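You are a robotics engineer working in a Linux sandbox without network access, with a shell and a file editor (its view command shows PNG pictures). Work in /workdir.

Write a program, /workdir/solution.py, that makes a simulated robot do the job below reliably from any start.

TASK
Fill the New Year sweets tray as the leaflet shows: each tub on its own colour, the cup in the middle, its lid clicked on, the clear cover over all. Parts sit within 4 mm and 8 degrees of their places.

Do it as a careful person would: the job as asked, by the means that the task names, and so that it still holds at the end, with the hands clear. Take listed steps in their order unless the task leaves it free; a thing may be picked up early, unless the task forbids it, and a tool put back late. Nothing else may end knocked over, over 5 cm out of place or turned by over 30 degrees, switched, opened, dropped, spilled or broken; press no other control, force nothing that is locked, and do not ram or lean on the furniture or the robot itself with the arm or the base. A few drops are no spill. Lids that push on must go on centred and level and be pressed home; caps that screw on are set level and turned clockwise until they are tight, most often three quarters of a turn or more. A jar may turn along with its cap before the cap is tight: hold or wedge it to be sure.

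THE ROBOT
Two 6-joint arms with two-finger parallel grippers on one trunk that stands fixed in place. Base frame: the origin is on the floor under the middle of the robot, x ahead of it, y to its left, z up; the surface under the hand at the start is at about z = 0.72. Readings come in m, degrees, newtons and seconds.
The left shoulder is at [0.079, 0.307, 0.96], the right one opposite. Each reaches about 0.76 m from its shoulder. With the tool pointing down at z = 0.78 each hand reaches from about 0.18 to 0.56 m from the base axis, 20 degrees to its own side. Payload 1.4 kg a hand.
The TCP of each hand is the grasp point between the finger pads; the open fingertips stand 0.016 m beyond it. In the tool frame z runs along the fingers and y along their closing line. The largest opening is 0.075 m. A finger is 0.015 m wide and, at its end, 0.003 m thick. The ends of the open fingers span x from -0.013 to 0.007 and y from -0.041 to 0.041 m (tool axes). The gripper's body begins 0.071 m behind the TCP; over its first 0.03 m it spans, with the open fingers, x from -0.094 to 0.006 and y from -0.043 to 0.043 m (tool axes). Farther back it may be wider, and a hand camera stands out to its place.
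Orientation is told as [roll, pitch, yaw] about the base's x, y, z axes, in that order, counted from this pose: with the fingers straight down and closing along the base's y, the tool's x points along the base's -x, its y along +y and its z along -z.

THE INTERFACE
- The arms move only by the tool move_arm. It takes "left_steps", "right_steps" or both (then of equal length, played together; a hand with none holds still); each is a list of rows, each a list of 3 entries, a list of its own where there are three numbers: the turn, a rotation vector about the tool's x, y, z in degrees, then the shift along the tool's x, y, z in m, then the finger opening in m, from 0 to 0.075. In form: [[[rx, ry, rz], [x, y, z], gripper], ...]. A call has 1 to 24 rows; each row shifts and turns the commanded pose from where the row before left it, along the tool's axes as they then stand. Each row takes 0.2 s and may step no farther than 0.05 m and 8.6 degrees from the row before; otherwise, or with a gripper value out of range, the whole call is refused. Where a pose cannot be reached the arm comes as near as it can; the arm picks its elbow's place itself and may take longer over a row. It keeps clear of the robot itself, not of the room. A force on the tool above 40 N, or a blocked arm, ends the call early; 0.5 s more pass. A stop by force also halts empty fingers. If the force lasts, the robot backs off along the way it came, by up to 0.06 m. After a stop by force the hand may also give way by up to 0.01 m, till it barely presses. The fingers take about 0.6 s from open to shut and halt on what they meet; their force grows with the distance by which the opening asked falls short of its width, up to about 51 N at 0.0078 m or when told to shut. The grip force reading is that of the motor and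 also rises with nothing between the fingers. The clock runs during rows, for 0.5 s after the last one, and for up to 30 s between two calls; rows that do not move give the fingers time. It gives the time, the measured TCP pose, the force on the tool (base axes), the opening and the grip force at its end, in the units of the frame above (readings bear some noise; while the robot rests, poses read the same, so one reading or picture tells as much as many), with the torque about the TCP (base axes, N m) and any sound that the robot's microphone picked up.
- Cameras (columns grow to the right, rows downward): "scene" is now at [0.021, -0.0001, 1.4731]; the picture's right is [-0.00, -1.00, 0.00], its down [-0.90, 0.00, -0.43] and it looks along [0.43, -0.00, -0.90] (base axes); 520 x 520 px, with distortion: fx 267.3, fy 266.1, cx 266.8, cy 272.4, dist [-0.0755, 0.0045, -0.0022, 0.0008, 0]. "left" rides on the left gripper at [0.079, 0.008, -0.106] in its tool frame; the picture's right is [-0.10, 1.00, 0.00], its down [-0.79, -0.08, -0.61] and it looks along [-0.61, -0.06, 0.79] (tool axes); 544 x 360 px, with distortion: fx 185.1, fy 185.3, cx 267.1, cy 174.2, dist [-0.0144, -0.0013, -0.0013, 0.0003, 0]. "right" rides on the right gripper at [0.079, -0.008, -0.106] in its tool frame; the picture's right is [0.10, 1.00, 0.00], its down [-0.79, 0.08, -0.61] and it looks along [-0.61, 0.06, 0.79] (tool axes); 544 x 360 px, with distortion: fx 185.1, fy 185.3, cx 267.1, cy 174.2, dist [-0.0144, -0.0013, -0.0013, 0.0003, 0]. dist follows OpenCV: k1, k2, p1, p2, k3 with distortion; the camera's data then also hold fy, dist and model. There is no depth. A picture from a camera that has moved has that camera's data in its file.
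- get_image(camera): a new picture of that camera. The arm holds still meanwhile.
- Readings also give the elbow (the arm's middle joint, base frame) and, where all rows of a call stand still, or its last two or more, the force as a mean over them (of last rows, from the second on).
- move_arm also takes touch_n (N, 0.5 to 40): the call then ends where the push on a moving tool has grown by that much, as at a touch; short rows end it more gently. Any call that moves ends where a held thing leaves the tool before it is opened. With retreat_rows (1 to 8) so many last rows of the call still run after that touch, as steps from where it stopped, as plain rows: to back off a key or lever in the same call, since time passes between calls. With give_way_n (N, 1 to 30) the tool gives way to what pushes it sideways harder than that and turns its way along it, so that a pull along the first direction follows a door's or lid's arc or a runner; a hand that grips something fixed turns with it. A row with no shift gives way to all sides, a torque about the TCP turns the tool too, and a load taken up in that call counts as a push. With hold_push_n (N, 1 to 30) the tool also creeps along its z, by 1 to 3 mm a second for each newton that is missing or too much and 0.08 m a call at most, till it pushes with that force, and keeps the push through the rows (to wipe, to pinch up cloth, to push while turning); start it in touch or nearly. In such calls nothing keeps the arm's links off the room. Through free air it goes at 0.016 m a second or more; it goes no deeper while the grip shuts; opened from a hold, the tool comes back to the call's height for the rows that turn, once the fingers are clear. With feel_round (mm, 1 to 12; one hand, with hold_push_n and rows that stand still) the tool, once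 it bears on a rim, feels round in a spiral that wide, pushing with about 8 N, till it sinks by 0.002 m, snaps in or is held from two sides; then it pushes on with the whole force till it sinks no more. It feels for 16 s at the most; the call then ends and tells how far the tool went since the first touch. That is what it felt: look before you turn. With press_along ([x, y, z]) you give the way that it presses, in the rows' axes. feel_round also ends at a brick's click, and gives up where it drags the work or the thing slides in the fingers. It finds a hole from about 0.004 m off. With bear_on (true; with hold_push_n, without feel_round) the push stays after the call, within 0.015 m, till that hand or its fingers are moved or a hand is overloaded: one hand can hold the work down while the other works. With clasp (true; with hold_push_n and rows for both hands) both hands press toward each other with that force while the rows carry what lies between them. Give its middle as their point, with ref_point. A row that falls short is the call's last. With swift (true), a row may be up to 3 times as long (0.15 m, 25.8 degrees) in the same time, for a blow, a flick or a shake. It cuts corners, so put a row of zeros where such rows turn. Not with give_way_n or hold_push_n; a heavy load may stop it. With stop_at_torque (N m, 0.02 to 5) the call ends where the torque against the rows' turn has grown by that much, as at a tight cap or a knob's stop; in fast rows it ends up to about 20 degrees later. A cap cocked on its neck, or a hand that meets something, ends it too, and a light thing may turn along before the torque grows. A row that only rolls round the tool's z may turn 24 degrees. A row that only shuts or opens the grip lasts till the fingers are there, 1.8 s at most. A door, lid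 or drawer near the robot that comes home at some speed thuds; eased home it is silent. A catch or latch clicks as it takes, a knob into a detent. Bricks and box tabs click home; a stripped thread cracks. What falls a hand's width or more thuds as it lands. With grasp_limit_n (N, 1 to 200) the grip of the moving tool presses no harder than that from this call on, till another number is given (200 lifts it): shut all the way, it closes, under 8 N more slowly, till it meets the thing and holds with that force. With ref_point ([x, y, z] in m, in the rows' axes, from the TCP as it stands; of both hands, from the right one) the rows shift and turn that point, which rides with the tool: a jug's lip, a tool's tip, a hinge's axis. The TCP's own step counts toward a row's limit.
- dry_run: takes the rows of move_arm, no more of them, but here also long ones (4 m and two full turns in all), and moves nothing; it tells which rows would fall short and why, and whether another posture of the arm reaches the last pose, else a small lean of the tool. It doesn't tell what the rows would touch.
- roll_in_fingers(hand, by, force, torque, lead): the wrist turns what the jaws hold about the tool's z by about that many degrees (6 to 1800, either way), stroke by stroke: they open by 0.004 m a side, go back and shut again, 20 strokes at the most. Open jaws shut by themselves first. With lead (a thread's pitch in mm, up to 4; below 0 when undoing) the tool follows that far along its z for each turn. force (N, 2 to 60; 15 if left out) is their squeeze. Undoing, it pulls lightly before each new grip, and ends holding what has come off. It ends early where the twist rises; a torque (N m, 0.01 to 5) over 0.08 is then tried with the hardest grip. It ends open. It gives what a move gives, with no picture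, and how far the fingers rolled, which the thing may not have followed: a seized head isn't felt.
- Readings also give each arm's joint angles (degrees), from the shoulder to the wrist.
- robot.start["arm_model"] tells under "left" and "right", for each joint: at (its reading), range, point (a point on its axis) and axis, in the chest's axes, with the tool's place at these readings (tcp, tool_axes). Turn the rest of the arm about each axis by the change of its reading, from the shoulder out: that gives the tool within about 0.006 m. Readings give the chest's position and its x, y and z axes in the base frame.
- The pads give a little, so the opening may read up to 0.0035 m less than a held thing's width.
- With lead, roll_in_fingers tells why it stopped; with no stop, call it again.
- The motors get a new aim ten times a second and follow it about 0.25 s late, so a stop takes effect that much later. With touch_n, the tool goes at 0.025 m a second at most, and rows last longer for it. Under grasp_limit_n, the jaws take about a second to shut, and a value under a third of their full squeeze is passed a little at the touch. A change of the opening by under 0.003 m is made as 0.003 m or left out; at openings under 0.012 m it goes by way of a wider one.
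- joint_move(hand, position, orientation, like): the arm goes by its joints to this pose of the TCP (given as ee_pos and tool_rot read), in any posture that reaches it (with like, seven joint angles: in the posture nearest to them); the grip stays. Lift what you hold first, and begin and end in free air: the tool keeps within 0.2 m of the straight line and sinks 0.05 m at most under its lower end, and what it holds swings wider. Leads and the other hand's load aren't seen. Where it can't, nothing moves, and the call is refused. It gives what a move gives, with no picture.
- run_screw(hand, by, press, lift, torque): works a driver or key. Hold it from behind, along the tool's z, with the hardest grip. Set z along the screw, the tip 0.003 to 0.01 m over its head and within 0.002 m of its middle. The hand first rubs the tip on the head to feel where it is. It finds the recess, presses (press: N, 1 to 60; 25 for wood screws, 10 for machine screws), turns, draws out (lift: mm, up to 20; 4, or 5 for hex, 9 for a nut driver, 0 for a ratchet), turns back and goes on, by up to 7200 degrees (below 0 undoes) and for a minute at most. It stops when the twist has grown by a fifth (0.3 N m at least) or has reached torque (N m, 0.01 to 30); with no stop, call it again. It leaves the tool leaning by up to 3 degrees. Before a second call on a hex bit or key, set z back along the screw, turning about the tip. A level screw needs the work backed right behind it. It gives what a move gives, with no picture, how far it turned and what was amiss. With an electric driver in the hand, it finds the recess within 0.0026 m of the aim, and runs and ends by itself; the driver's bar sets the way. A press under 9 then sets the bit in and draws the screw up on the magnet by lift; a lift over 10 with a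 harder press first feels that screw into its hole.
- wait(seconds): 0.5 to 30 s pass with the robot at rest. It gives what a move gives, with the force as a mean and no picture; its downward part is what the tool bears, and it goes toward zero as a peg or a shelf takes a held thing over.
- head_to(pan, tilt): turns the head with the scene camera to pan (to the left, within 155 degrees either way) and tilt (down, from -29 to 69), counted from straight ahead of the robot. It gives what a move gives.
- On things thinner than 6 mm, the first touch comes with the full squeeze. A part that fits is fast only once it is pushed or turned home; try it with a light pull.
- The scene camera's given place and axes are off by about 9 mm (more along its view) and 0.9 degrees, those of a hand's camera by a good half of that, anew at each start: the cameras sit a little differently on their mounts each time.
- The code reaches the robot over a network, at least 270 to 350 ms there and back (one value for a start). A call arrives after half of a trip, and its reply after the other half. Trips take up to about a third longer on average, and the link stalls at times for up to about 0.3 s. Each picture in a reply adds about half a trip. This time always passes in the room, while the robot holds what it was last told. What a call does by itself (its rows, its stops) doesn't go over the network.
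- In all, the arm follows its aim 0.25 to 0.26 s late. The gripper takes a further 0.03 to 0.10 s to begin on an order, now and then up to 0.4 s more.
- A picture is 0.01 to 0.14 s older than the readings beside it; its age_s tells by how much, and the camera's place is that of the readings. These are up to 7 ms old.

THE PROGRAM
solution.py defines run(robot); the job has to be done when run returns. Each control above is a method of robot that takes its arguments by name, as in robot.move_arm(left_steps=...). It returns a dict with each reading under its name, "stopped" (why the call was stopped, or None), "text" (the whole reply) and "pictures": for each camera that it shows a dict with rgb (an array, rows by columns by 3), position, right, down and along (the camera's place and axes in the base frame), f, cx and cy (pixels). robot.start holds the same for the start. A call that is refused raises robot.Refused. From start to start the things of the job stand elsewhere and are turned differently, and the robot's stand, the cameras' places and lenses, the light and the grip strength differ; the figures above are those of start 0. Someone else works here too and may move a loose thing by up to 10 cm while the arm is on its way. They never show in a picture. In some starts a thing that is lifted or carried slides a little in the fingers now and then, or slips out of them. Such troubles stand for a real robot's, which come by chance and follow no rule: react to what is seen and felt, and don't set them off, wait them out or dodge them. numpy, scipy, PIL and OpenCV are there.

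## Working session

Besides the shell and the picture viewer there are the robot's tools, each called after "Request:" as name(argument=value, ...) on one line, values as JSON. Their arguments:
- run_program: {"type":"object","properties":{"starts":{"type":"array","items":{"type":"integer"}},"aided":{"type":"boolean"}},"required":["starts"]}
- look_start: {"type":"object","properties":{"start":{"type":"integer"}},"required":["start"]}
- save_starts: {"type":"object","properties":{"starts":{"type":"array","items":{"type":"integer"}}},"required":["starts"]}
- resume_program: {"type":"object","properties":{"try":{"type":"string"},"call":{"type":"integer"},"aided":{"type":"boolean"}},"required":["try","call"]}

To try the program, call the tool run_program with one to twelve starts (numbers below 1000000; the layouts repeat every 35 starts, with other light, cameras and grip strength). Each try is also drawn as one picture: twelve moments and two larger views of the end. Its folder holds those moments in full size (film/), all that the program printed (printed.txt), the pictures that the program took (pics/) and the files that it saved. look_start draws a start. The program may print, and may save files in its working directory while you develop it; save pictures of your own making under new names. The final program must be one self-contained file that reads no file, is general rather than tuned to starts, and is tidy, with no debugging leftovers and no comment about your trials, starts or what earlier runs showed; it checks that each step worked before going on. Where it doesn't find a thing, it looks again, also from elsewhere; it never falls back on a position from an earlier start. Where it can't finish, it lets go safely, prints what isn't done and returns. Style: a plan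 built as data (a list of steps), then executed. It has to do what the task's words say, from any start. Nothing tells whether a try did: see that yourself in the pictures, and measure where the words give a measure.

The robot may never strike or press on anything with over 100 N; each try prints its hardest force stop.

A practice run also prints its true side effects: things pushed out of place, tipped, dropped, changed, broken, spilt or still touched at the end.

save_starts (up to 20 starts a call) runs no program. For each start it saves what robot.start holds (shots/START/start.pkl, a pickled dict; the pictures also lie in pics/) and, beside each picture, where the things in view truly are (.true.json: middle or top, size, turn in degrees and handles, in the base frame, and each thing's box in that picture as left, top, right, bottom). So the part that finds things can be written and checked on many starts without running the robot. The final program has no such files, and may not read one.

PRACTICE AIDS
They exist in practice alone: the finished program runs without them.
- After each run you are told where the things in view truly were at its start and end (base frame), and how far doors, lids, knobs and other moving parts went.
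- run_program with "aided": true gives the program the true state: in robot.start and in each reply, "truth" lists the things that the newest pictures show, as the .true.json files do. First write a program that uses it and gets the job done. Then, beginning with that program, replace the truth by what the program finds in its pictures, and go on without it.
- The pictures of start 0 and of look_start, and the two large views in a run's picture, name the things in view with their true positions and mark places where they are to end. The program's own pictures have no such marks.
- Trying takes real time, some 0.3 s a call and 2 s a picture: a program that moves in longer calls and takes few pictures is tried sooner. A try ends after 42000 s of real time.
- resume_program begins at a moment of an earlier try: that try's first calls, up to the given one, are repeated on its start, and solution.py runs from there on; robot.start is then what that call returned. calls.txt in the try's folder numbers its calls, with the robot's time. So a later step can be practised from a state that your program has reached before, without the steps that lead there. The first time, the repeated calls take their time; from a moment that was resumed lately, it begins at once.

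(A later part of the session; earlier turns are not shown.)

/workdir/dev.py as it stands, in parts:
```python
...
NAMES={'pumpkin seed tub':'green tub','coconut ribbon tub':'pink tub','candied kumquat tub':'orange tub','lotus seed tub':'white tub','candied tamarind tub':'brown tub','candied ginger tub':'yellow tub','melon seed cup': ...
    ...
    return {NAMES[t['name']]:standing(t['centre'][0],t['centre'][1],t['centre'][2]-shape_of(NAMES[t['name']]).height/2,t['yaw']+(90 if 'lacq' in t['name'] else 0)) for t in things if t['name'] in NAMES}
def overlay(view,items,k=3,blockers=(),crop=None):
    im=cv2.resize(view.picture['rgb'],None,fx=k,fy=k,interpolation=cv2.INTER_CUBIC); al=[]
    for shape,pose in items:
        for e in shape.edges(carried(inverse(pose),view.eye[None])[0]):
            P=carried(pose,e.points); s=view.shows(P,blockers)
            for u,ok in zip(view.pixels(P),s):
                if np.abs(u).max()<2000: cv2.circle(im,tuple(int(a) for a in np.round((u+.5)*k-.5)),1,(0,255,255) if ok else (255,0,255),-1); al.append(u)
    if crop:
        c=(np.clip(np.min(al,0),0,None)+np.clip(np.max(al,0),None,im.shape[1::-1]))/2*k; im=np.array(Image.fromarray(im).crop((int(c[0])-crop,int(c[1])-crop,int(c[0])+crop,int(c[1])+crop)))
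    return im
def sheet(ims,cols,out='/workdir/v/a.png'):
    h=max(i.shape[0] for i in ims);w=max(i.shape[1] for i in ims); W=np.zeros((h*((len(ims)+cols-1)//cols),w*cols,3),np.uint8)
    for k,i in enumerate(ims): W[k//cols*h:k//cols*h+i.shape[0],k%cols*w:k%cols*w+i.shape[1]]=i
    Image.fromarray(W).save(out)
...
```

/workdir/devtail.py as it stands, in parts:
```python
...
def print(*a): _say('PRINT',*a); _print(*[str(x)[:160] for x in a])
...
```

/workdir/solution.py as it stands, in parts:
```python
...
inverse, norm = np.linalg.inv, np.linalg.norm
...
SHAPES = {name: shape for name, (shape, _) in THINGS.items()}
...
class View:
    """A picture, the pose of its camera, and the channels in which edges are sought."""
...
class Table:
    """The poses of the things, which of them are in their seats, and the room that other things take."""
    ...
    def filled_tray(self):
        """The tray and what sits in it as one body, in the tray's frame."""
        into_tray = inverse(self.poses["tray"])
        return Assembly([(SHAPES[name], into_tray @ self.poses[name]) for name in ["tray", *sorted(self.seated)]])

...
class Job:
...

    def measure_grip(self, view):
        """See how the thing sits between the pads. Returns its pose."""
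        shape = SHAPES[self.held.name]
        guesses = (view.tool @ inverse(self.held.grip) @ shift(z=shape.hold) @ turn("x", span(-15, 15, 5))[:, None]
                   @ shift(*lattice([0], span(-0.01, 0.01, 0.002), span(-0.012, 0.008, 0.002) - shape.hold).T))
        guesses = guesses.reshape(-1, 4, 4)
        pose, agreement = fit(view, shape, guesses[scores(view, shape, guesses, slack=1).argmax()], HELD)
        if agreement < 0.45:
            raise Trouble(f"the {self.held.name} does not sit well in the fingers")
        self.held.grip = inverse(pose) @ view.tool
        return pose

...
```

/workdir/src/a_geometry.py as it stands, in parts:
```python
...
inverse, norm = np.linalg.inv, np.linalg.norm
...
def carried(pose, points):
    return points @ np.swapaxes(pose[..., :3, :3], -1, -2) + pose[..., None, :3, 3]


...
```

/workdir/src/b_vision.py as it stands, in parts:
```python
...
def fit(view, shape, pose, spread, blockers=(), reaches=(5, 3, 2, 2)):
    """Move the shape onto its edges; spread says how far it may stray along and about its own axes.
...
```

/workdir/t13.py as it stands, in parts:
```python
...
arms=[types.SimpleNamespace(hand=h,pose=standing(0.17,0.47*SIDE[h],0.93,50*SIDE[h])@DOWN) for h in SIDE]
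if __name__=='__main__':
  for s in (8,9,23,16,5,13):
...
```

```bash
cd /workdir && head -150 runs/010_start1/log.txt | cut -c1-230
```

```text
[4]    !! {'left hand out of reach, approached as far as the arm can': 'row 2 (row 2: joint 4 at its end (1 is at the shoulder); short by 0.018 m and 0.0 degrees)'}
[5]    !! {'left hand out of reach, approached as far as the arm can': 'row 1 (row 1: joint 4 at its end (1 is at the shoulder); short by 0.017 m and 0.0 degrees)'}
[6]    !! {'left hand out of reach, approached as far as the arm can': 'row 1 (row 1: joint 4 at its end (1 is at the shoulder); short by 0.016 m and 1.0 degrees)'}
[7]    !! {'left hand out of reach, approached as far as the arm can': 'row 1 (row 1: joint 4 at its end (1 is at the shoulder); short by 0.017 m and 0.0 degrees)'}
[7]    settle 0.003 4 [0.2, 1.3, -16.8, -0.5, -0.6, 0.1]
[9]    !! {'right hand out of reach, approached as far as the arm can': 'row 1 (row 1: joint 4 at its end (1 is at the shoulder); short by 0.01 m and 0.0 degrees)'}
[10]    !! {'right hand out of reach, approached as far as the arm can': 'row 1 (row 1: joint 4 at its end (1 is at the shoulder); short by 0.029 m and 0.0 degrees)'}
[11]    !! {'right hand out of reach, approached as far as the arm can': 'row 1 (row 1: joint 4 at its end (1 is at the shoulder); short by 0.027 m and 0.0 degrees)'}
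[12]    !! {'right hand out of reach, approached as far as the arm can': 'row 1 (row 1: joint 4 at its end (1 is at the shoulder); short by 0.03 m and 0.0 degrees)'}
[12]    settle 0.003 4 [0.3, -0.9, -27.3, 0.3, -0.5, -0.1]
[18]  discover tray err [11.1, -5.7, -0.7] yaw 0.8 tilt 0.4/0 true [0.46, 0.08, 0.729] -90.0
[18] == survey t None cpu 1 seated 0 missing ['green tub', 'pink tub', 'orange tub', 'white tub', 'brown tub', 'yellow tub', 'cup', 'lid', 'cover']
[24]  cal ag 0.94 worst 1.1 err [2.2, 0.4, 0.5] yaw 0.1 tilt 0.0/0 true [0.46, 0.08, 0.729] -90.0
[27]  cal ag 0.97 worst 1.1 err [-7.4, 3.5, 0.5] yaw 0.1 tilt 0.0/0 true [0.46, 0.08, 0.729] -90.0
[31]  cal ag 0.89 worst 1.2 err [-6.7, 1.6, 0.5] yaw 0.3 tilt 0.0/0 true [0.46, 0.08, 0.729] -90.0
[34]  cal ag 0.96 worst 1.5 err [-7.2, 1.7, 0.5] yaw 0.3 tilt 0.0/0 true [0.46, 0.08, 0.729] -90.0
[36]  cal ag 0.97 worst 1.7 err [-7.1, 1.2, 0.5] yaw 0.3 tilt 0.0/0 true [0.46, 0.08, 0.729] -90.0
[38]  cal ag 0.91 worst 1.8 err [-7.5, 0.8, 0.5] yaw 0.5 tilt 0.0/0 true [0.46, 0.08, 0.729] -90.0
[38]  cal ag 1.0 worst 2.1 err [-7.4, 0.8, 0.5] yaw 0.5 tilt 0.0/0 true [0.46, 0.08, 0.729] -90.0
[49]  cal ag 0.91 worst 2.1 err [-4.7, 5.7, 0.5] yaw 1.2 tilt 0.0/0 true [0.46, 0.08, 0.729] -90.0
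[51]  cal ag 0.82 worst 2.1 err [-6.4, 2.5, 0.5] yaw 0.7 tilt 0.0/0 true [0.46, 0.08, 0.729] -90.0
[53]  cal ag 0.96 worst 2.2 err [-6.2, 3.0, 0.5] yaw 0.7 tilt 0.0/0 true [0.46, 0.08, 0.729] -90.0
[58]  cal ag 0.86 worst 2.2 err [-6.0, 3.3, 0.5] yaw 0.7 tilt 0.0/0 true [0.46, 0.08, 0.729] -90.0
[64]  cal ag 0.96 worst 2.1 err [-6.0, 3.2, 0.5] yaw 0.9 tilt 0.0/0 true [0.46, 0.08, 0.729] -90.0
[69]  cal ag 0.99 worst 2.1 err [-6.2, 2.9, 0.5] yaw 0.8 tilt 0.0/0 true [0.46, 0.08, 0.729] -90.0
[69]  cal ag 0.99 worst 2.2 err [-6.2, 3.0, 0.5] yaw 0.7 tilt 0.0/0 true [0.46, 0.08, 0.729] -90.0
[73] errors left [0.65, -0.37, 0.78, 1.74, -0.66, -1.02] [5.0, -5.8, -3.0, 0.3, -0.2, -0.0]
[73] errors right [0.06, -0.26, 0.69, 0.67, 0.09, 0.67] [6.2, -0.8, -5.5, -0.1, -0.8, -0.1]
[73] head [-13.3, 10.6, -23.6, -0.3, 0.4, 0.2] {'green tub': np.float64(30.0), 'pink tub': np.float64(330.0), 'orange tub': np.float64(270.0), 'white tub': np.float64(210.0), 'brown tub': np.float64(150.0), 'yellow tub': np.float6
[74]  discover green tub err [-4.0, 1.9, 0.3] yaw -1.4 tilt 0.2/0 true [0.398, -0.084, 0.737] -119.0
[74]  discover pink tub err [-3.7, 1.1, 0.1] yaw -0.1 tilt 0.1/0 true [0.251, -0.082, 0.737] -57.0
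[74]  discover orange tub err [-3.9, -0.8, 0.3] yaw 1.1 tilt 0.2/0 true [0.26, -0.193, 0.737] 121.0
[74]  discover white tub err [-1.3, 1.0, 0.1] yaw 0.4 tilt 0.1/0 true [0.408, -0.212, 0.737] -161.0
[74]  discover brown tub err [-3.0, 1.3, 0.3] yaw -0.9 tilt 0.2/0 true [0.5, -0.082, 0.737] 14.0
[74]  discover yellow tub err [-1.8, 2.6, 0.1] yaw 0.5 tilt 0.1/0 true [0.565, -0.239, 0.737] -179.0
[74]  discover cup err [-5.6, 2.4, 0.3] yaw 0.0 tilt 0.0/0 true [0.306, 0.078, 0.743] 34.0
[74]  discover lid err [-7.9, 4.1, 0.4] yaw 0.0 tilt 0.1/0 true [0.545, 0.198, 0.725] 180.0
[74]  discover cover err [-6.5, 5.2, -0.2] yaw 0.0 tilt 0.1/0 true [0.441, 0.328, 0.759] -91.0
[74] == survey t None cpu 11 seated 0 missing []
[74] plan green tub* right lean 5 cant 0 tilt 0 cost 8.9 pick [391.4, -80.6, 757.8] q [30.0, 44.0, 96.0, 38.0, 4.0, 60.0]
[81]  measure green tub True 0.98 err [-7.2, 1.6, 0.4] yaw 1.1 tilt 0.6/0 true [0.398, -0.084, 0.737] -119.0 
[81] plan green tub* right lean 5 cant -0 tilt 0 cost 7.9 pick [388.0, -80.8, 757.9] q [30.0, 44.0, 96.0, 37.0, 5.0, 58.0]
[85]    settle 0.001 3 [-0.6, 0.0, -0.8, -0.2, 0.0, 0.2]
[88]    sink [-0.2, -0.2, -0.8, -0.2, 0.2, 0.1] [-3.5, -2.7, 1.1]
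[88]    settle 0.001 0 [-0.2, -0.2, -0.8, -0.2, 0.2, 0.1]
[89]    shut 0.0522 7.0
[94]  grip 0.99 err [-6.2, 3.3, -2.2] yaw 1.1 tilt 1.5/1 true [0.387, -0.08, 0.77] -1.0 slid [0.0, 3.0, -1.8, 1.3, -0.2, 0.0]
[96]    settle 0.001 2 [0.4, 0.2, 0.2, 0.3, 0.1, 0.1]
[97]    settle 0.001 1 [0.5, -0.4, 0.6, -0.2, -0.3, 0.2]
[100]    settle 0.0005 3 [0.1, 0.4, -0.2, -0.1, -0.0, -0.2]
[102]    sink [-0.8, -0.2, -0.3, -0.0, 0.1, 0.2] [-0.8, -1.6, 0.8]
[106]  measure green tub True 0.98 err [-5.7, 0.3, 0.7] yaw 0.6 tilt 0.5/0 true [0.386, -0.084, 0.737] -1.0 
[112] == survey t None cpu 13 seated 0 missing []
[112] plan green tub left lean 25 cant -0 tilt 0 cost 3.4 pick [380.3, -78.4, 759.0] q [-48.0, 53.0, 80.0, 29.0, 16.0, 40.0]
[117]  measure green tub True 0.86 err [-4.2, 0.9, 3.4] yaw 0.8 tilt 1.0/0 true [0.386, -0.084, 0.737] -1.0 
[117]  measure brown tub True 0.86 err [-2.8, 1.0, 1.9] yaw 0.6 tilt 1.3/0 true [0.5, -0.082, 0.737] 14.0 
[117]  measure white tub True 0.61 err [-1.3, -8.5, 2.6] yaw 4.7 tilt 0.5/0 true [0.408, -0.212, 0.737] -161.0 
[117]  measure pink tub True 0.85 err [-6.9, -2.7, 2.9] yaw 0.1 tilt 0.6/0 true [0.251, -0.082, 0.737] -57.0 
[117] plan green tub left lean 25 cant 0 tilt 0 cost 0.9 pick [381.8, -77.3, 761.5] q [-47.0, 52.0, 81.0, 27.0, 17.0, 40.0]
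[123]    settle 0.001 4 [-1.3, 1.0, -3.4, 0.2, 0.3, -0.2]
[126]    sink [-0.3, 1.0, -0.3, 0.2, 0.2, 0.1] [-4.2, 4.3, 0.8]
[127]    settle 0.001 1 [0.7, -0.5, -0.3, 0.1, 0.0, 0.1]
[128]    shut 0.0513 12.6
[131]    settle 0.004 0 [-2.2, -2.9, 7.3, -0.3, -0.1, -0.1]
[133]  grip 0.76 err [-4.9, 3.2, -0.4] yaw 0.9 tilt 1.7/1 true [0.511, 0.11, 0.774] 30.0 slid [0.3, -3.0, -0.4, -1.7, 0.1, -0.1]
[133]  tray 0.79 err [-5.5, 4.1, 0.7] yaw 1.3 tilt 0.4/0 true [0.46, 0.08, 0.729] -90.0
[136]    settle 0.001 3 [0.1, 0.2, -0.8, 0.1, 0.3, -0.1]
[138]    settle 0.001 2 [-1.1, 0.7, -2.1, 0.1, 0.0, 0.2]
[146]    settle 0.0005 8 [0.8, 0.3, 0.2, -0.1, -0.2, 0.1]
[148]    sink [1.0, -1.8, -0.8, -0.3, -0.1, -0.5] [-1.3, 0.3, 0.9]
[153]  tray 0.82 err [-5.5, 3.7, 1.1] yaw 1.2 tilt 0.2/0 true [0.46, 0.08, 0.729] -90.0
[153]  measure green tub True 0.85 err [-6.8, 5.6, 2.1] yaw 1.5 tilt 0.8/0 true [0.512, 0.111, 0.744] 30.0 off [0.0, 1.6, 1.3, -0.8, 0.1, 0.2]
[157] == survey t None cpu 16 seated 1 missing []
[157] plan pink tub* left lean -10 cant -0 tilt 0 cost 10.1 pick [243.1, -85.3, 760.8] q [-55.0, 48.0, 91.0, 41.0, 10.0, -88.0]
[161]  measure pink tub True 0.99 err [-7.9, -1.7, 3.6] yaw 0.8 tilt 0.4/0 true [0.251, -0.082, 0.737] -57.0 
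[161]  measure orange tub True 0.99 err [-5.3, -3.6, 4.5] yaw 1.3 tilt 1.0/0 true [0.26, -0.193, 0.737] 121.0 
[161] plan pink tub* left lean -10 cant -0 tilt 0 cost 8.9 pick [241.9, -84.5, 761.6] q [-55.0, 48.0, 92.0, 41.0, 10.0, -89.0]
[163]    settle 0.001 2 [-0.1, 0.1, -0.3, -0.1, 0.1, -0.1]
[165]    sink [0.8, 0.4, 0.2, 0.0, -0.3, 0.2] [-1.4, 0.8, 1.0]
[165]    settle 0.001 0 [0.8, 0.4, 0.2, 0.0, -0.3, 0.2]
[166]    shut 0.0522 7.2
[171]  grip 0.95 err [-3.6, 2.3, -6.6] yaw 2.9 tilt 1.1/1 true [0.327, -0.062, 0.768] -41.0 slid [-0.2, 2.1, -7.1, -0.4, 1.3, 1.6]
[174]    settle 0.001 3 [0.8, 0.3, 1.3, 0.1, -0.2, -0.1]
[176]    settle 0.001 2 [-1.2, 1.8, -2.5, 0.3, 0.2, -0.0]
[184]    settle 0.0005 8 [-1.1, 0.1, -1.4, -0.0, -0.0, -0.3]
[187]    sink [-0.0, 0.7, -2.8, 0.3, 0.3, -0.0] [-1.1, 0.5, -0.6]
[191]  measure pink tub True 0.99 err [-6.4, -1.3, 3.2] yaw 0.7 tilt 0.4/0 true [0.324, -0.061, 0.737] -42.0 
[197] == survey t None cpu 19 seated 1 missing []
[197] plan pink tub right lean 30 cant -0 tilt 0 cost 3.0 pick [313.5, -66.9, 761.2] q [42.0, 23.0, 137.0, -11.0, -3.0, -6.0]
[198]    !! {'right hand out of reach, approached as far as the arm can': "row 6 (row 6: the arm would meet the robot's body; short by 0.018 m and 4.0 degrees)"}
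[199]    !! {'right hand out of reach, approached as far as the arm can': "row 1 (row 1: the arm would meet the robot's body; short by 0.028 m and 7.0 degrees)"}
[200]    !! {'right hand out of reach, approached as far as the arm can': "row 1 (row 1: the arm would meet the robot's body; short by 0.029 m and 7.0 degrees)"}
[201]    !! {'right hand out of reach, approached as far as the arm can': "row 1 (row 1: the arm would meet the robot's body; short by 0.027 m and 7.0 degrees)"}
[202]    !! {'right hand out of reach, approached as far as the arm can': "row 1 (row 1: the arm would meet the robot's body; short by 0.03 m and 7.0 degrees)"}
[202]    settle 0.004 4 [-107.4, -308.9, 88.2, -4.2, 24.7, -74.0]
[203]    !! {'right hand out of reach, approached as far as the arm can': "row 1 (row 1: the arm would meet the robot's body; short by 0.029 m and 7.0 degrees)"}
[204]    !! {'right hand out of reach, approached as far as the arm can': "row 1 (row 1: the arm would meet the robot's body; short by 0.03 m and 7.0 degrees)"}
[205]    !! {'right hand out of reach, approached as far as the arm can': "row 1 (row 1: the arm would meet the robot's body; short by 0.03 m and 7.0 degrees)"}
[206]    !! {'right hand out of reach, approached as far as the arm can': "row 1 (row 1: the arm would meet the robot's body; short by 0.029 m and 7.0 degrees)"}
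[206]    settle 0.002 4 [-107.4, -308.9, 100.2, -4.2, 24.7, -74.0]
[206] PRINT place pink tub: the right hand does not get where it should
[210] == survey t None cpu 20 seated 1 missing []
[210] plan pink tub right lean 30 cant -0 tilt 0 cost 3.0 pick [313.5, -66.9, 761.2] q [42.0, 23.0, 137.0, -11.0, -3.0, -6.0]
[211]    !! {'right hand out of reach, approached as far as the arm can': "row 6 (row 6: the arm would meet the robot's body; short by 0.018 m and 4.0 degrees)"}
[212]    !! {'right hand out of reach, approached as far as the arm can': "row 1 (row 1: the arm would meet the robot's body; short by 0.031 m and 7.0 degrees)"}
[213]    !! {'right hand out of reach, approached as far as the arm can': "row 1 (row 1: the arm would meet the robot's body; short by 0.029 m and 7.0 degrees)"}
[214]    !! {'right hand out of reach, approached as far as the arm can': "row 1 (row 1: the arm would meet the robot's body; short by 0.029 m and 7.0 degrees)"}
[215]    !! {'right hand out of reach, approached as far as the arm can': "row 1 (row 1: the arm would meet the robot's body; short by 0.028 m and 7.0 degrees)"}
[215]    settle 0.004 4 [-109.2, -312.2, 90.8, -4.4, 24.3, -74.8]
[216]    !! {'right hand out of reach, approached as far as the arm can': "row 1 (row 1: the arm would meet the robot's body; short by 0.03 m and 7.0 degrees)"}
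[217]    !! {'right hand out of reach, approached as far as the arm can': "row 1 (row 1: the arm would meet the robot's body; short by 0.031 m and 7.0 degrees)"}
[218]    !! {'right hand out of reach, approached as far as the arm can': "row 1 (row 1: the arm would meet the robot's body; short by 0.028 m and 7.0 degrees)"}
[219]    !! {'right hand out of reach, approached as far as the arm can': "row 1 (row 1: the arm would meet the robot's body; short by 0.028 m and 7.0 degrees)"}
[219]    settle 0.002 4 [-109.2, -312.2, 102.8, -4.4, 24.3, -74.8]
[219] PRINT place pink tub: the right hand does not get where it should
[224] == survey t None cpu 21 seated 1 missing []
[224] plan pink tub right lean 30 cant -0 tilt 0 cost 3.0 pick [313.5, -66.9, 761.2] q [42.0, 23.0, 137.0, -11.0, -3.0, -6.0]
[225]    !! {'right hand out of reach, approached as far as the arm can': "row 6 (row 6: the arm would meet the robot's body; short by 0.021 m and 5.0 degrees)"}
[226]    !! {'right hand out of reach, approached as far as the arm can': "row 1 (row 1: the arm would meet the robot's body; short by 0.027 m and 6.0 degrees)"}
[227]    !! {'right hand out of reach, approached as far as the arm can': "row 1 (row 1: the arm would meet the robot's body; short by 0.029 m and 7.0 degrees)"}
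[228]    !! {'right hand out of reach, approached as far as the arm can': "row 1 (row 1: the arm would meet the robot's body; short by 0.029 m and 7.0 degrees)"}
[229]    !! {'right hand out of reach, approached as far as the arm can': "row 1 (row 1: the arm would meet the robot's body; short by 0.028 m and 7.0 degrees)"}
[229]    settle 0.004 4 [-111.0, -311.0, 92.1, -4.4, 25.1, -75.3]
[230]    !! {'right hand out of reach, approached as far as the arm can': "row 1 (row 1: the arm would meet the robot's body; short by 0.03 m and 7.0 degrees)"}
[231]    !! {'right hand out of reach, approached as far as the arm can': "row 1 (row 1: the arm would meet the robot's body; short by 0.03 m and 7.0 degrees)"}
[232]    !! {'right hand out of reach, approached as far as the arm can': "row 1 (row 1: the arm would meet the robot's body; short by 0.03 m and 7.0 degrees)"}
[233]    !! {'right hand out of reach, approached as far as the arm can': "row 1 (row 1: the arm would meet the robot's body; short by 0.029 m and 7.0 degrees)"}
[233]    settle 0.002 4 [-111.0, -311.0, 104.1, -4.4, 25.1, -75.3]
[233] PRINT place pink tub: the right hand does not get where it should
[237] == survey t None cpu 22 seated 1 missing []
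[237] plan pink tub right lean 30 cant -0 tilt 0 cost 3.0 pick [313.5, -66.9, 761.2] q [42.0, 23.0, 137.0, -11.0, -3.0, -6.0]
[238]    !! {'right hand out of reach, approached as far as the arm can': "row 6 (row 6: the arm would meet the robot's body; short by 0.015 m and 4.0 degrees)"}
[239]    !! {'right hand out of reach, approached as far as the arm can': "row 1 (row 1: the arm would meet the robot's body; short by 0.031 m and 7.0 degrees)"}
[240]    !! {'right hand out of reach, approached as far as the arm can': "row 1 (row 1: the arm would meet the robot's body; short by 0.029 m and 7.0 degrees)"}
[241]    !! {'right hand out of reach, approached as far as the arm can': "row 1 (row 1: the arm would meet the robot's body; short by 0.028 m and 7.0 degrees)"}
[242]    !! {'right hand out of reach, approached as far as the arm can': "row 1 (row 1: the arm would meet the robot's body; short by 0.029 m and 7.0 degrees)"}
[242]    settle 0.004 4 [-108.7, -309.2, 91.6, -4.6, 24.3, -74.1]
[243]    !! {'right hand out of reach, approached as far as the arm can': "row 1 (row 1: the arm would meet the robot's body; short by 0.029 m and 7.0 degrees)"}
[244]    !! {'right hand out of reach, approached as far as the arm can': "row 1 (row 1: the arm would meet the robot's body; short by 0.029 m and 7.0 degrees)"}
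[245]    !! {'right hand out of reach, approached as far as the arm can': "row 1 (row 1: the arm would meet the robot's body; short by 0.03 m and 7.0 degrees)"}
[246]    !! {'right hand out of reach, approached as far as the arm can': "row 1 (row 1: the arm would meet the robot's body; short by 0.031 m and 7.0 degrees)"}
[246]    settle 0.002 4 [-108.7, -309.2, 103.6, -4.6, 24.3, -74.1]
[246] PRINT place pink tub: the right hand does not get where it should
[251] == survey t None cpu 23 seated 1 missing []
[251] plan pink tub right lean 30 cant -0 tilt 0 cost 3.0 pick [313.5, -66.9, 761.2] q [42.0, 23.0, 137.0, -11.0, -3.0, -6.0]
[252]    !! {'right hand out of reach, approached as far as the arm can': "row 6 (row 6: the arm would meet the robot's body; short by 0.02 m and 4.0 degrees)"}
[253]    !! {'right hand out of reach, approached as far as the arm can': "row 1 (row 1: the arm would meet the robot's body; short by 0.03 m and 7.0 degrees)"}
[254]    !! {'right hand out of reach, approached as far as the arm can': "row 1 (row 1: the arm would meet the robot's body; short by 0.028 m and 7.0 degrees)"}
[255]    !! {'right hand out of reach, approached as far as the arm can': "row 1 (row 1: the arm would meet the robot's body; short by 0.03 m and 7.0 degrees)"}
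[256]    !! {'right hand out of reach, approached as far as the arm can': "row 1 (row 1: the arm would meet the robot's body; short by 0.028 m and 7.0 degrees)"}
```

```bash
cd /workdir && cat > rep.py <<'E'
"""replay a run with its own solution.py; collects the state at each hand-camera measurement"""
import pickle,sys,runpy,copy,io,contextlib
import numpy as np
class Stop(BaseException): pass
class Refused(Exception): pass
class Replay:
    Refused=Refused; replay=1
    def __init__(s,run,n): s.start,s.log=pickle.load(open(f'/workdir/runs/{run}/log.pkl','rb')); s.i=0; s.n=min(n,len(s.log))
    def __getattr__(s,name):
        def f(**k):
            if s.i>=s.n: raise Stop
            n,kk,r=s.log[s.i]; s.i+=1; assert n==name,(s.i,n,name); return r
        return f
def states(run,n=10**9):
    G={}; exec(compile(open(f'/workdir/runs/{run}/solution.py').read(),'sol','exec'),G); R=Replay(run,n); out=[]
    for m in ('measure','measure_tray','measure_grip'):
        def w(f,m):
            def g(j,v,*a,**k):
                e=dict(i=R.i,kind=m,arg=a[0] if m=='measure' else None,pic=v.picture,pose=v.pose,tool=v.tool,blockers=v.blockers,poses=dict(j.table.poses),seated=set(j.table.seated),dirs=j.table.directions,held=j.held and (j.held.name,j.held.grip),truth=R.log[R.i-1][2].get('truth'))
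                out.append(e)
                try: return f(j,v,*a,**k)
                finally: e['after']=dict(j.table.poses); e['grip']=j.held and j.held.grip; e['ag']=G['_AG'][0]
            return g
        setattr(G['Job'],m,w(getattr(G['Job'],m),m))
    with contextlib.redirect_stdout(io.StringIO()):
        try: G['run'](R)
        except Stop: pass
    return out,G
if __name__=='__main__':
    for run in sys.argv[1:]: pickle.dump(states(run)[0],open(f'/workdir/runs/{run}/states.pkl','wb'))
E
OMP_NUM_THREADS=1 python rep.py 010_start1; cat > t14.py <<'E'
from dev import *
import sys
def vw(e):
    v=View(e['pic']); v.pose=e['pose']; v.tool=e['tool']; v.blockers=e['blockers']; return v
def show(e,k=2):
    v=vw(e)
    if e['kind']=='measure_grip': it=[(SHAPES[e['held'][0]],e['tool']@inverse(e['grip']))]
    elif e['kind']=='measure': it=[(SHAPES[e['arg']],e['after'][e['arg']])]
    else:
        T=Table(); T.poses=e['after']; T.seated=e['seated']; it=[(T.filled_tray(),T.poses['tray'])]
    im=overlay(v,it,k,crop=int(110*k)); cv2.putText(im,f"{e['i']} {e['kind'][7:]} {e['arg'] or ''} {e['ag']}",(3,14),0,.5,(255,255,0)); return im
if __name__=='__main__':
    S=pickle.load(open(f'runs/{sys.argv[1]}/states.pkl','rb')); I=[int(a) for a in sys.argv[2:]]
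    sheet([show(e) for e in S if e['i'] in I][:12],4)
E
python t14.py 010_start1 94 133 161 171 191 153
```

```text
(no output)
```

View /workdir/v/a.png

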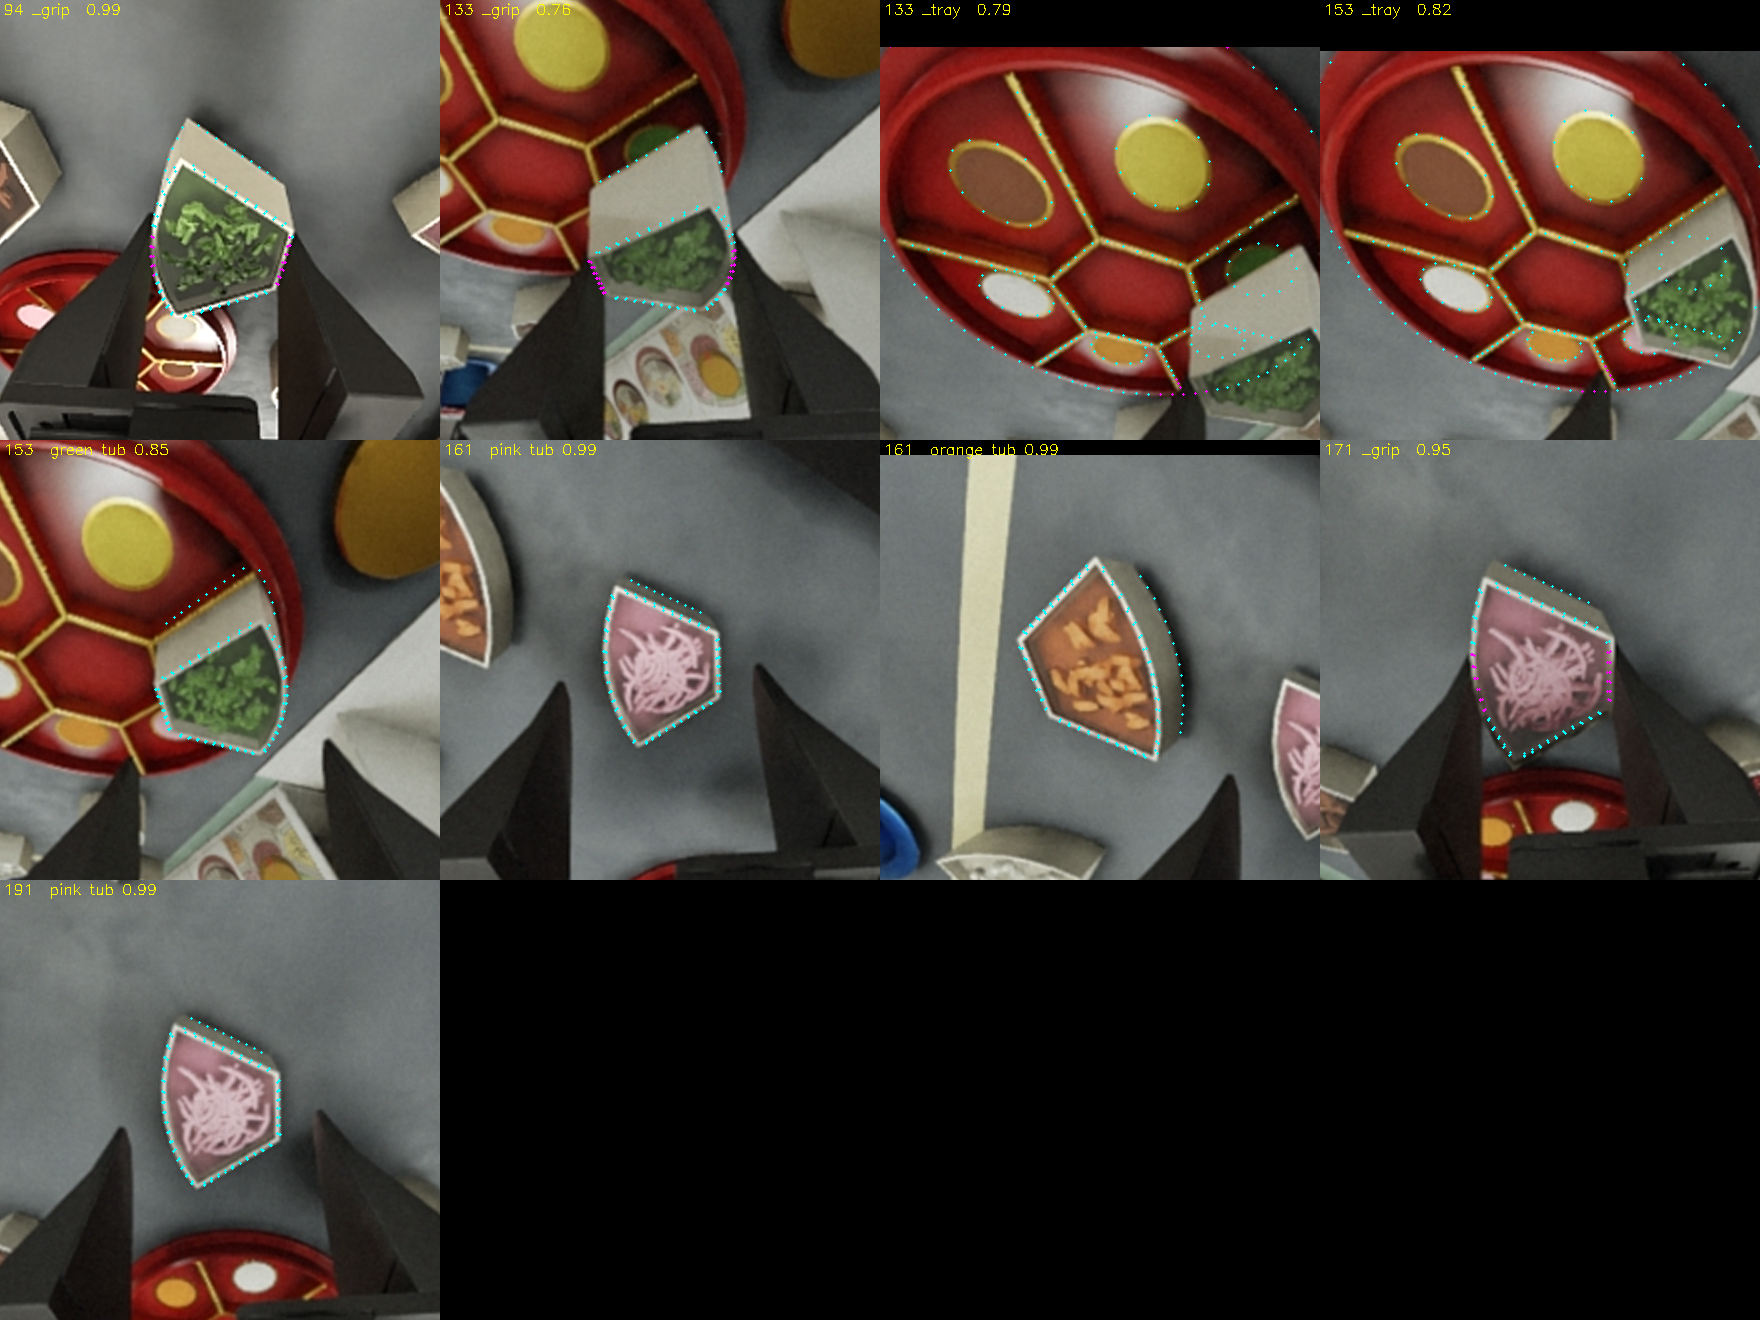

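```bash
cd /workdir && cat > t15.py <<'E'
from t14 import *
S=pickle.load(open(f'runs/{sys.argv[1]}/states.pkl','rb')); ims=[]
for e in S:
    if e['kind']=='measure_grip' and e['i'] in [int(a) for a in sys.argv[2:]]:
        v=vw(e); v.blockers=[]; sh=SHAPES[e['held'][0]]
        ims.append(np.vstack([overlay(v,[(sh,e['tool']@inverse(g))],5,crop=300) for g in (e['held'][1],e['grip'])]))
sheet(ims,3)
E
python t15.py 010_start1 94 133 171
```

```text
(no output)
```

View /workdir/v/a.png

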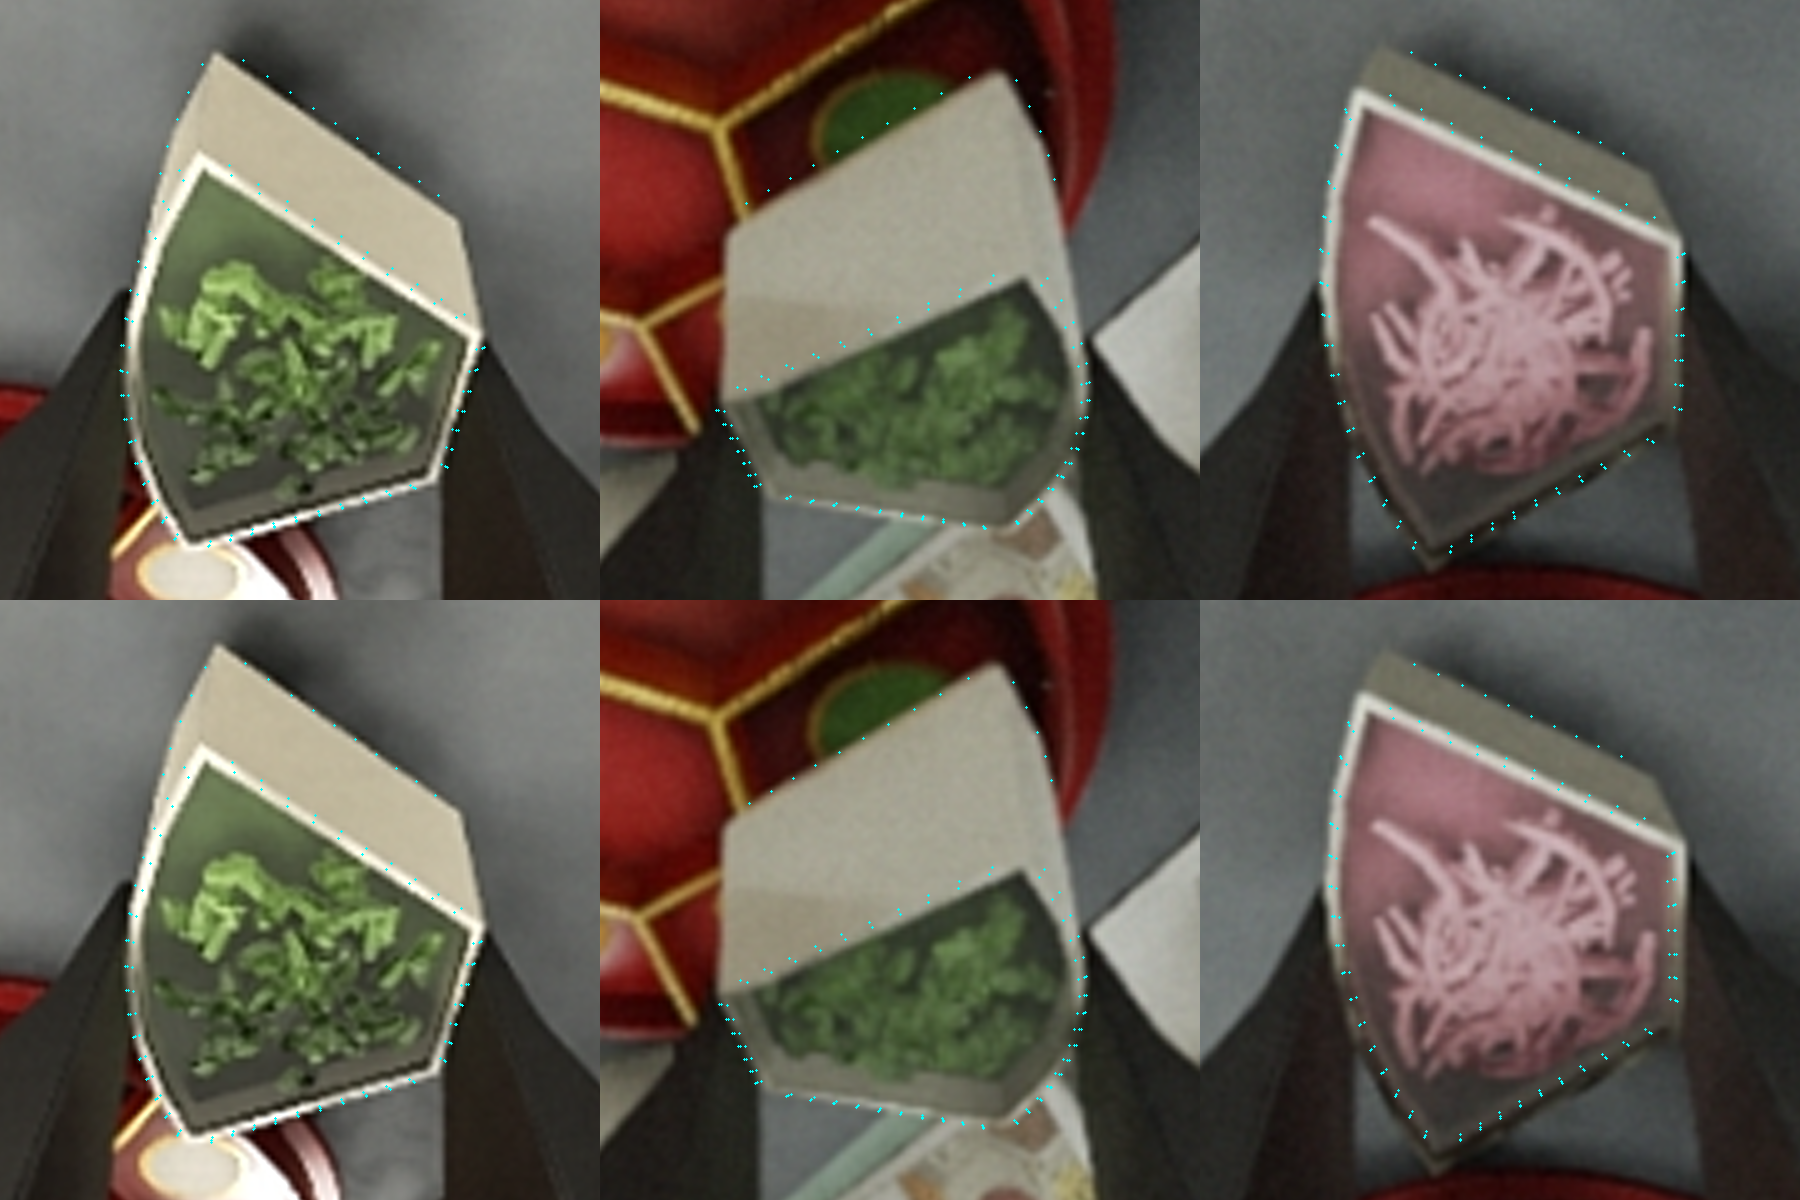

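```bash
cd /workdir && cat > t16.py <<'E'
from t14 import *
S=pickle.load(open(f'runs/{sys.argv[1]}/states.pkl','rb'))
for e in S:
    if e['kind']=='measure_tray': continue
    v=vw(e); n=e['arg'] or e['held'][0]; sh=SHAPES[n]
    p=e['after'][n] if e['arg'] else e['tool']@inverse(e['grip'])
    t=[t for t in e['truth'] if NAMES.get(t['name'])==n][0]; o=[]
    if not e['arg']: v.blockers=[]
    for lines in ([0,1,2],[0],[1],[2]):
        class Sub:
            def edges(s,eye): E=sh.edges(eye); return [E[k] for k in lines]
        q,a=fit(v,Sub(),p,(.02,.02,.02,.7,.7,5),reaches=(3,2,2)); o.append(np.round((carried(q,np.array([[0,0,.017]]))[0]-t['centre'])*1e3,1).tolist())
    print(e['i'],e['kind'][7:],n,round(norm(p[:3,3]-v.eye),3),o)
E
python t16.py 010_start1
```

```text
81  green tub 0.207 [[-7.0, 1.4, 0.1], [-6.8, 1.4, 0.5], [-7.1, 1.6, -0.1], [-7.4, 1.7, 0.6]]
94 _grip green tub 0.176 [[-6.2, 3.6, -2.5], [-6.1, 3.1, -1.8], [-6.2, 3.6, -2.8], [-6.2, 4.1, -3.0]]
106  green tub 0.206 [[-5.7, 0.6, 0.5], [-5.7, 1.0, 0.8], [-5.8, -0.0, 0.8], [-5.7, 0.2, 0.7]]
117  green tub 0.189 [[-4.2, 1.0, 3.5], [-4.2, -0.4, 3.6], [-4.3, 1.6, 3.6], [-4.2, 1.5, 3.7]]
117  white tub 0.299 [[-1.8, 0.8, 6.3], [-2.0, -1.8, 6.2], [-2.1, 2.4, 6.0], [-2.3, 9.8, 9.6]]
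117  brown tub 0.219 [[-2.1, 0.4, 1.4], [-1.7, -0.2, 1.6], [-3.6, 2.0, 2.4], [-4.0, 2.1, 2.8]]
117  pink tub 0.236 [[-5.8, -1.8, 3.3], [-6.7, -2.7, 3.6], [-5.6, -1.5, 3.1], [-4.9, -1.2, 3.7]]
133 _grip green tub 0.165 [[-4.4, 2.8, -0.9], [-4.6, 3.1, -0.5], [-4.0, 2.1, -1.5], [-4.2, 2.6, -0.9]]
153  green tub 0.19 [[-6.9, 5.7, 2.1], [-7.2, 6.1, 2.9], [-6.5, 5.1, 1.3], [-6.9, 5.8, 2.2]]
161  pink tub 0.211 [[-8.2, -1.9, 4.7], [-8.3, -2.1, 5.9], [-8.0, -1.7, 3.3], [-8.5, -2.1, 5.2]]
161  orange tub 0.226 [[-5.6, -3.2, 5.3], [-5.1, -3.6, 5.1], [-6.1, -2.6, 6.1], [-6.0, -2.6, 5.9]]
171 _grip pink tub 0.18 [[-3.8, 2.2, -6.2], [-3.6, 2.2, -5.9], [-4.0, 2.2, -6.5], [-4.4, 1.9, -5.5]]
191  pink tub 0.208 [[-6.5, -1.5, 4.0], [-6.6, -1.6, 5.1], [-6.3, -1.2, 2.6], [-6.7, -1.6, 4.4]]
```

```bash
cd /workdir && wc -l src/*.py && cat build.py
```

```text
  299 src/a_geometry.py
  227 src/b_vision.py
   92 src/c_kinematics.py
  135 src/d_arm.py
   86 src/e_table.py
  206 src/f_planner.py
  335 src/g_job.py
 1380 total
import glob,sys
s=''.join(open(f).read() for f in sorted(glob.glob('/workdir/src/*.py')))
if 'dev' in sys.argv: s+=open('/workdir/devtail.py').read()
open('/workdir/solution.py','w').write(s); compile(s,'solution.py','exec'); print(len(s.split('\n')),'lines')
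```

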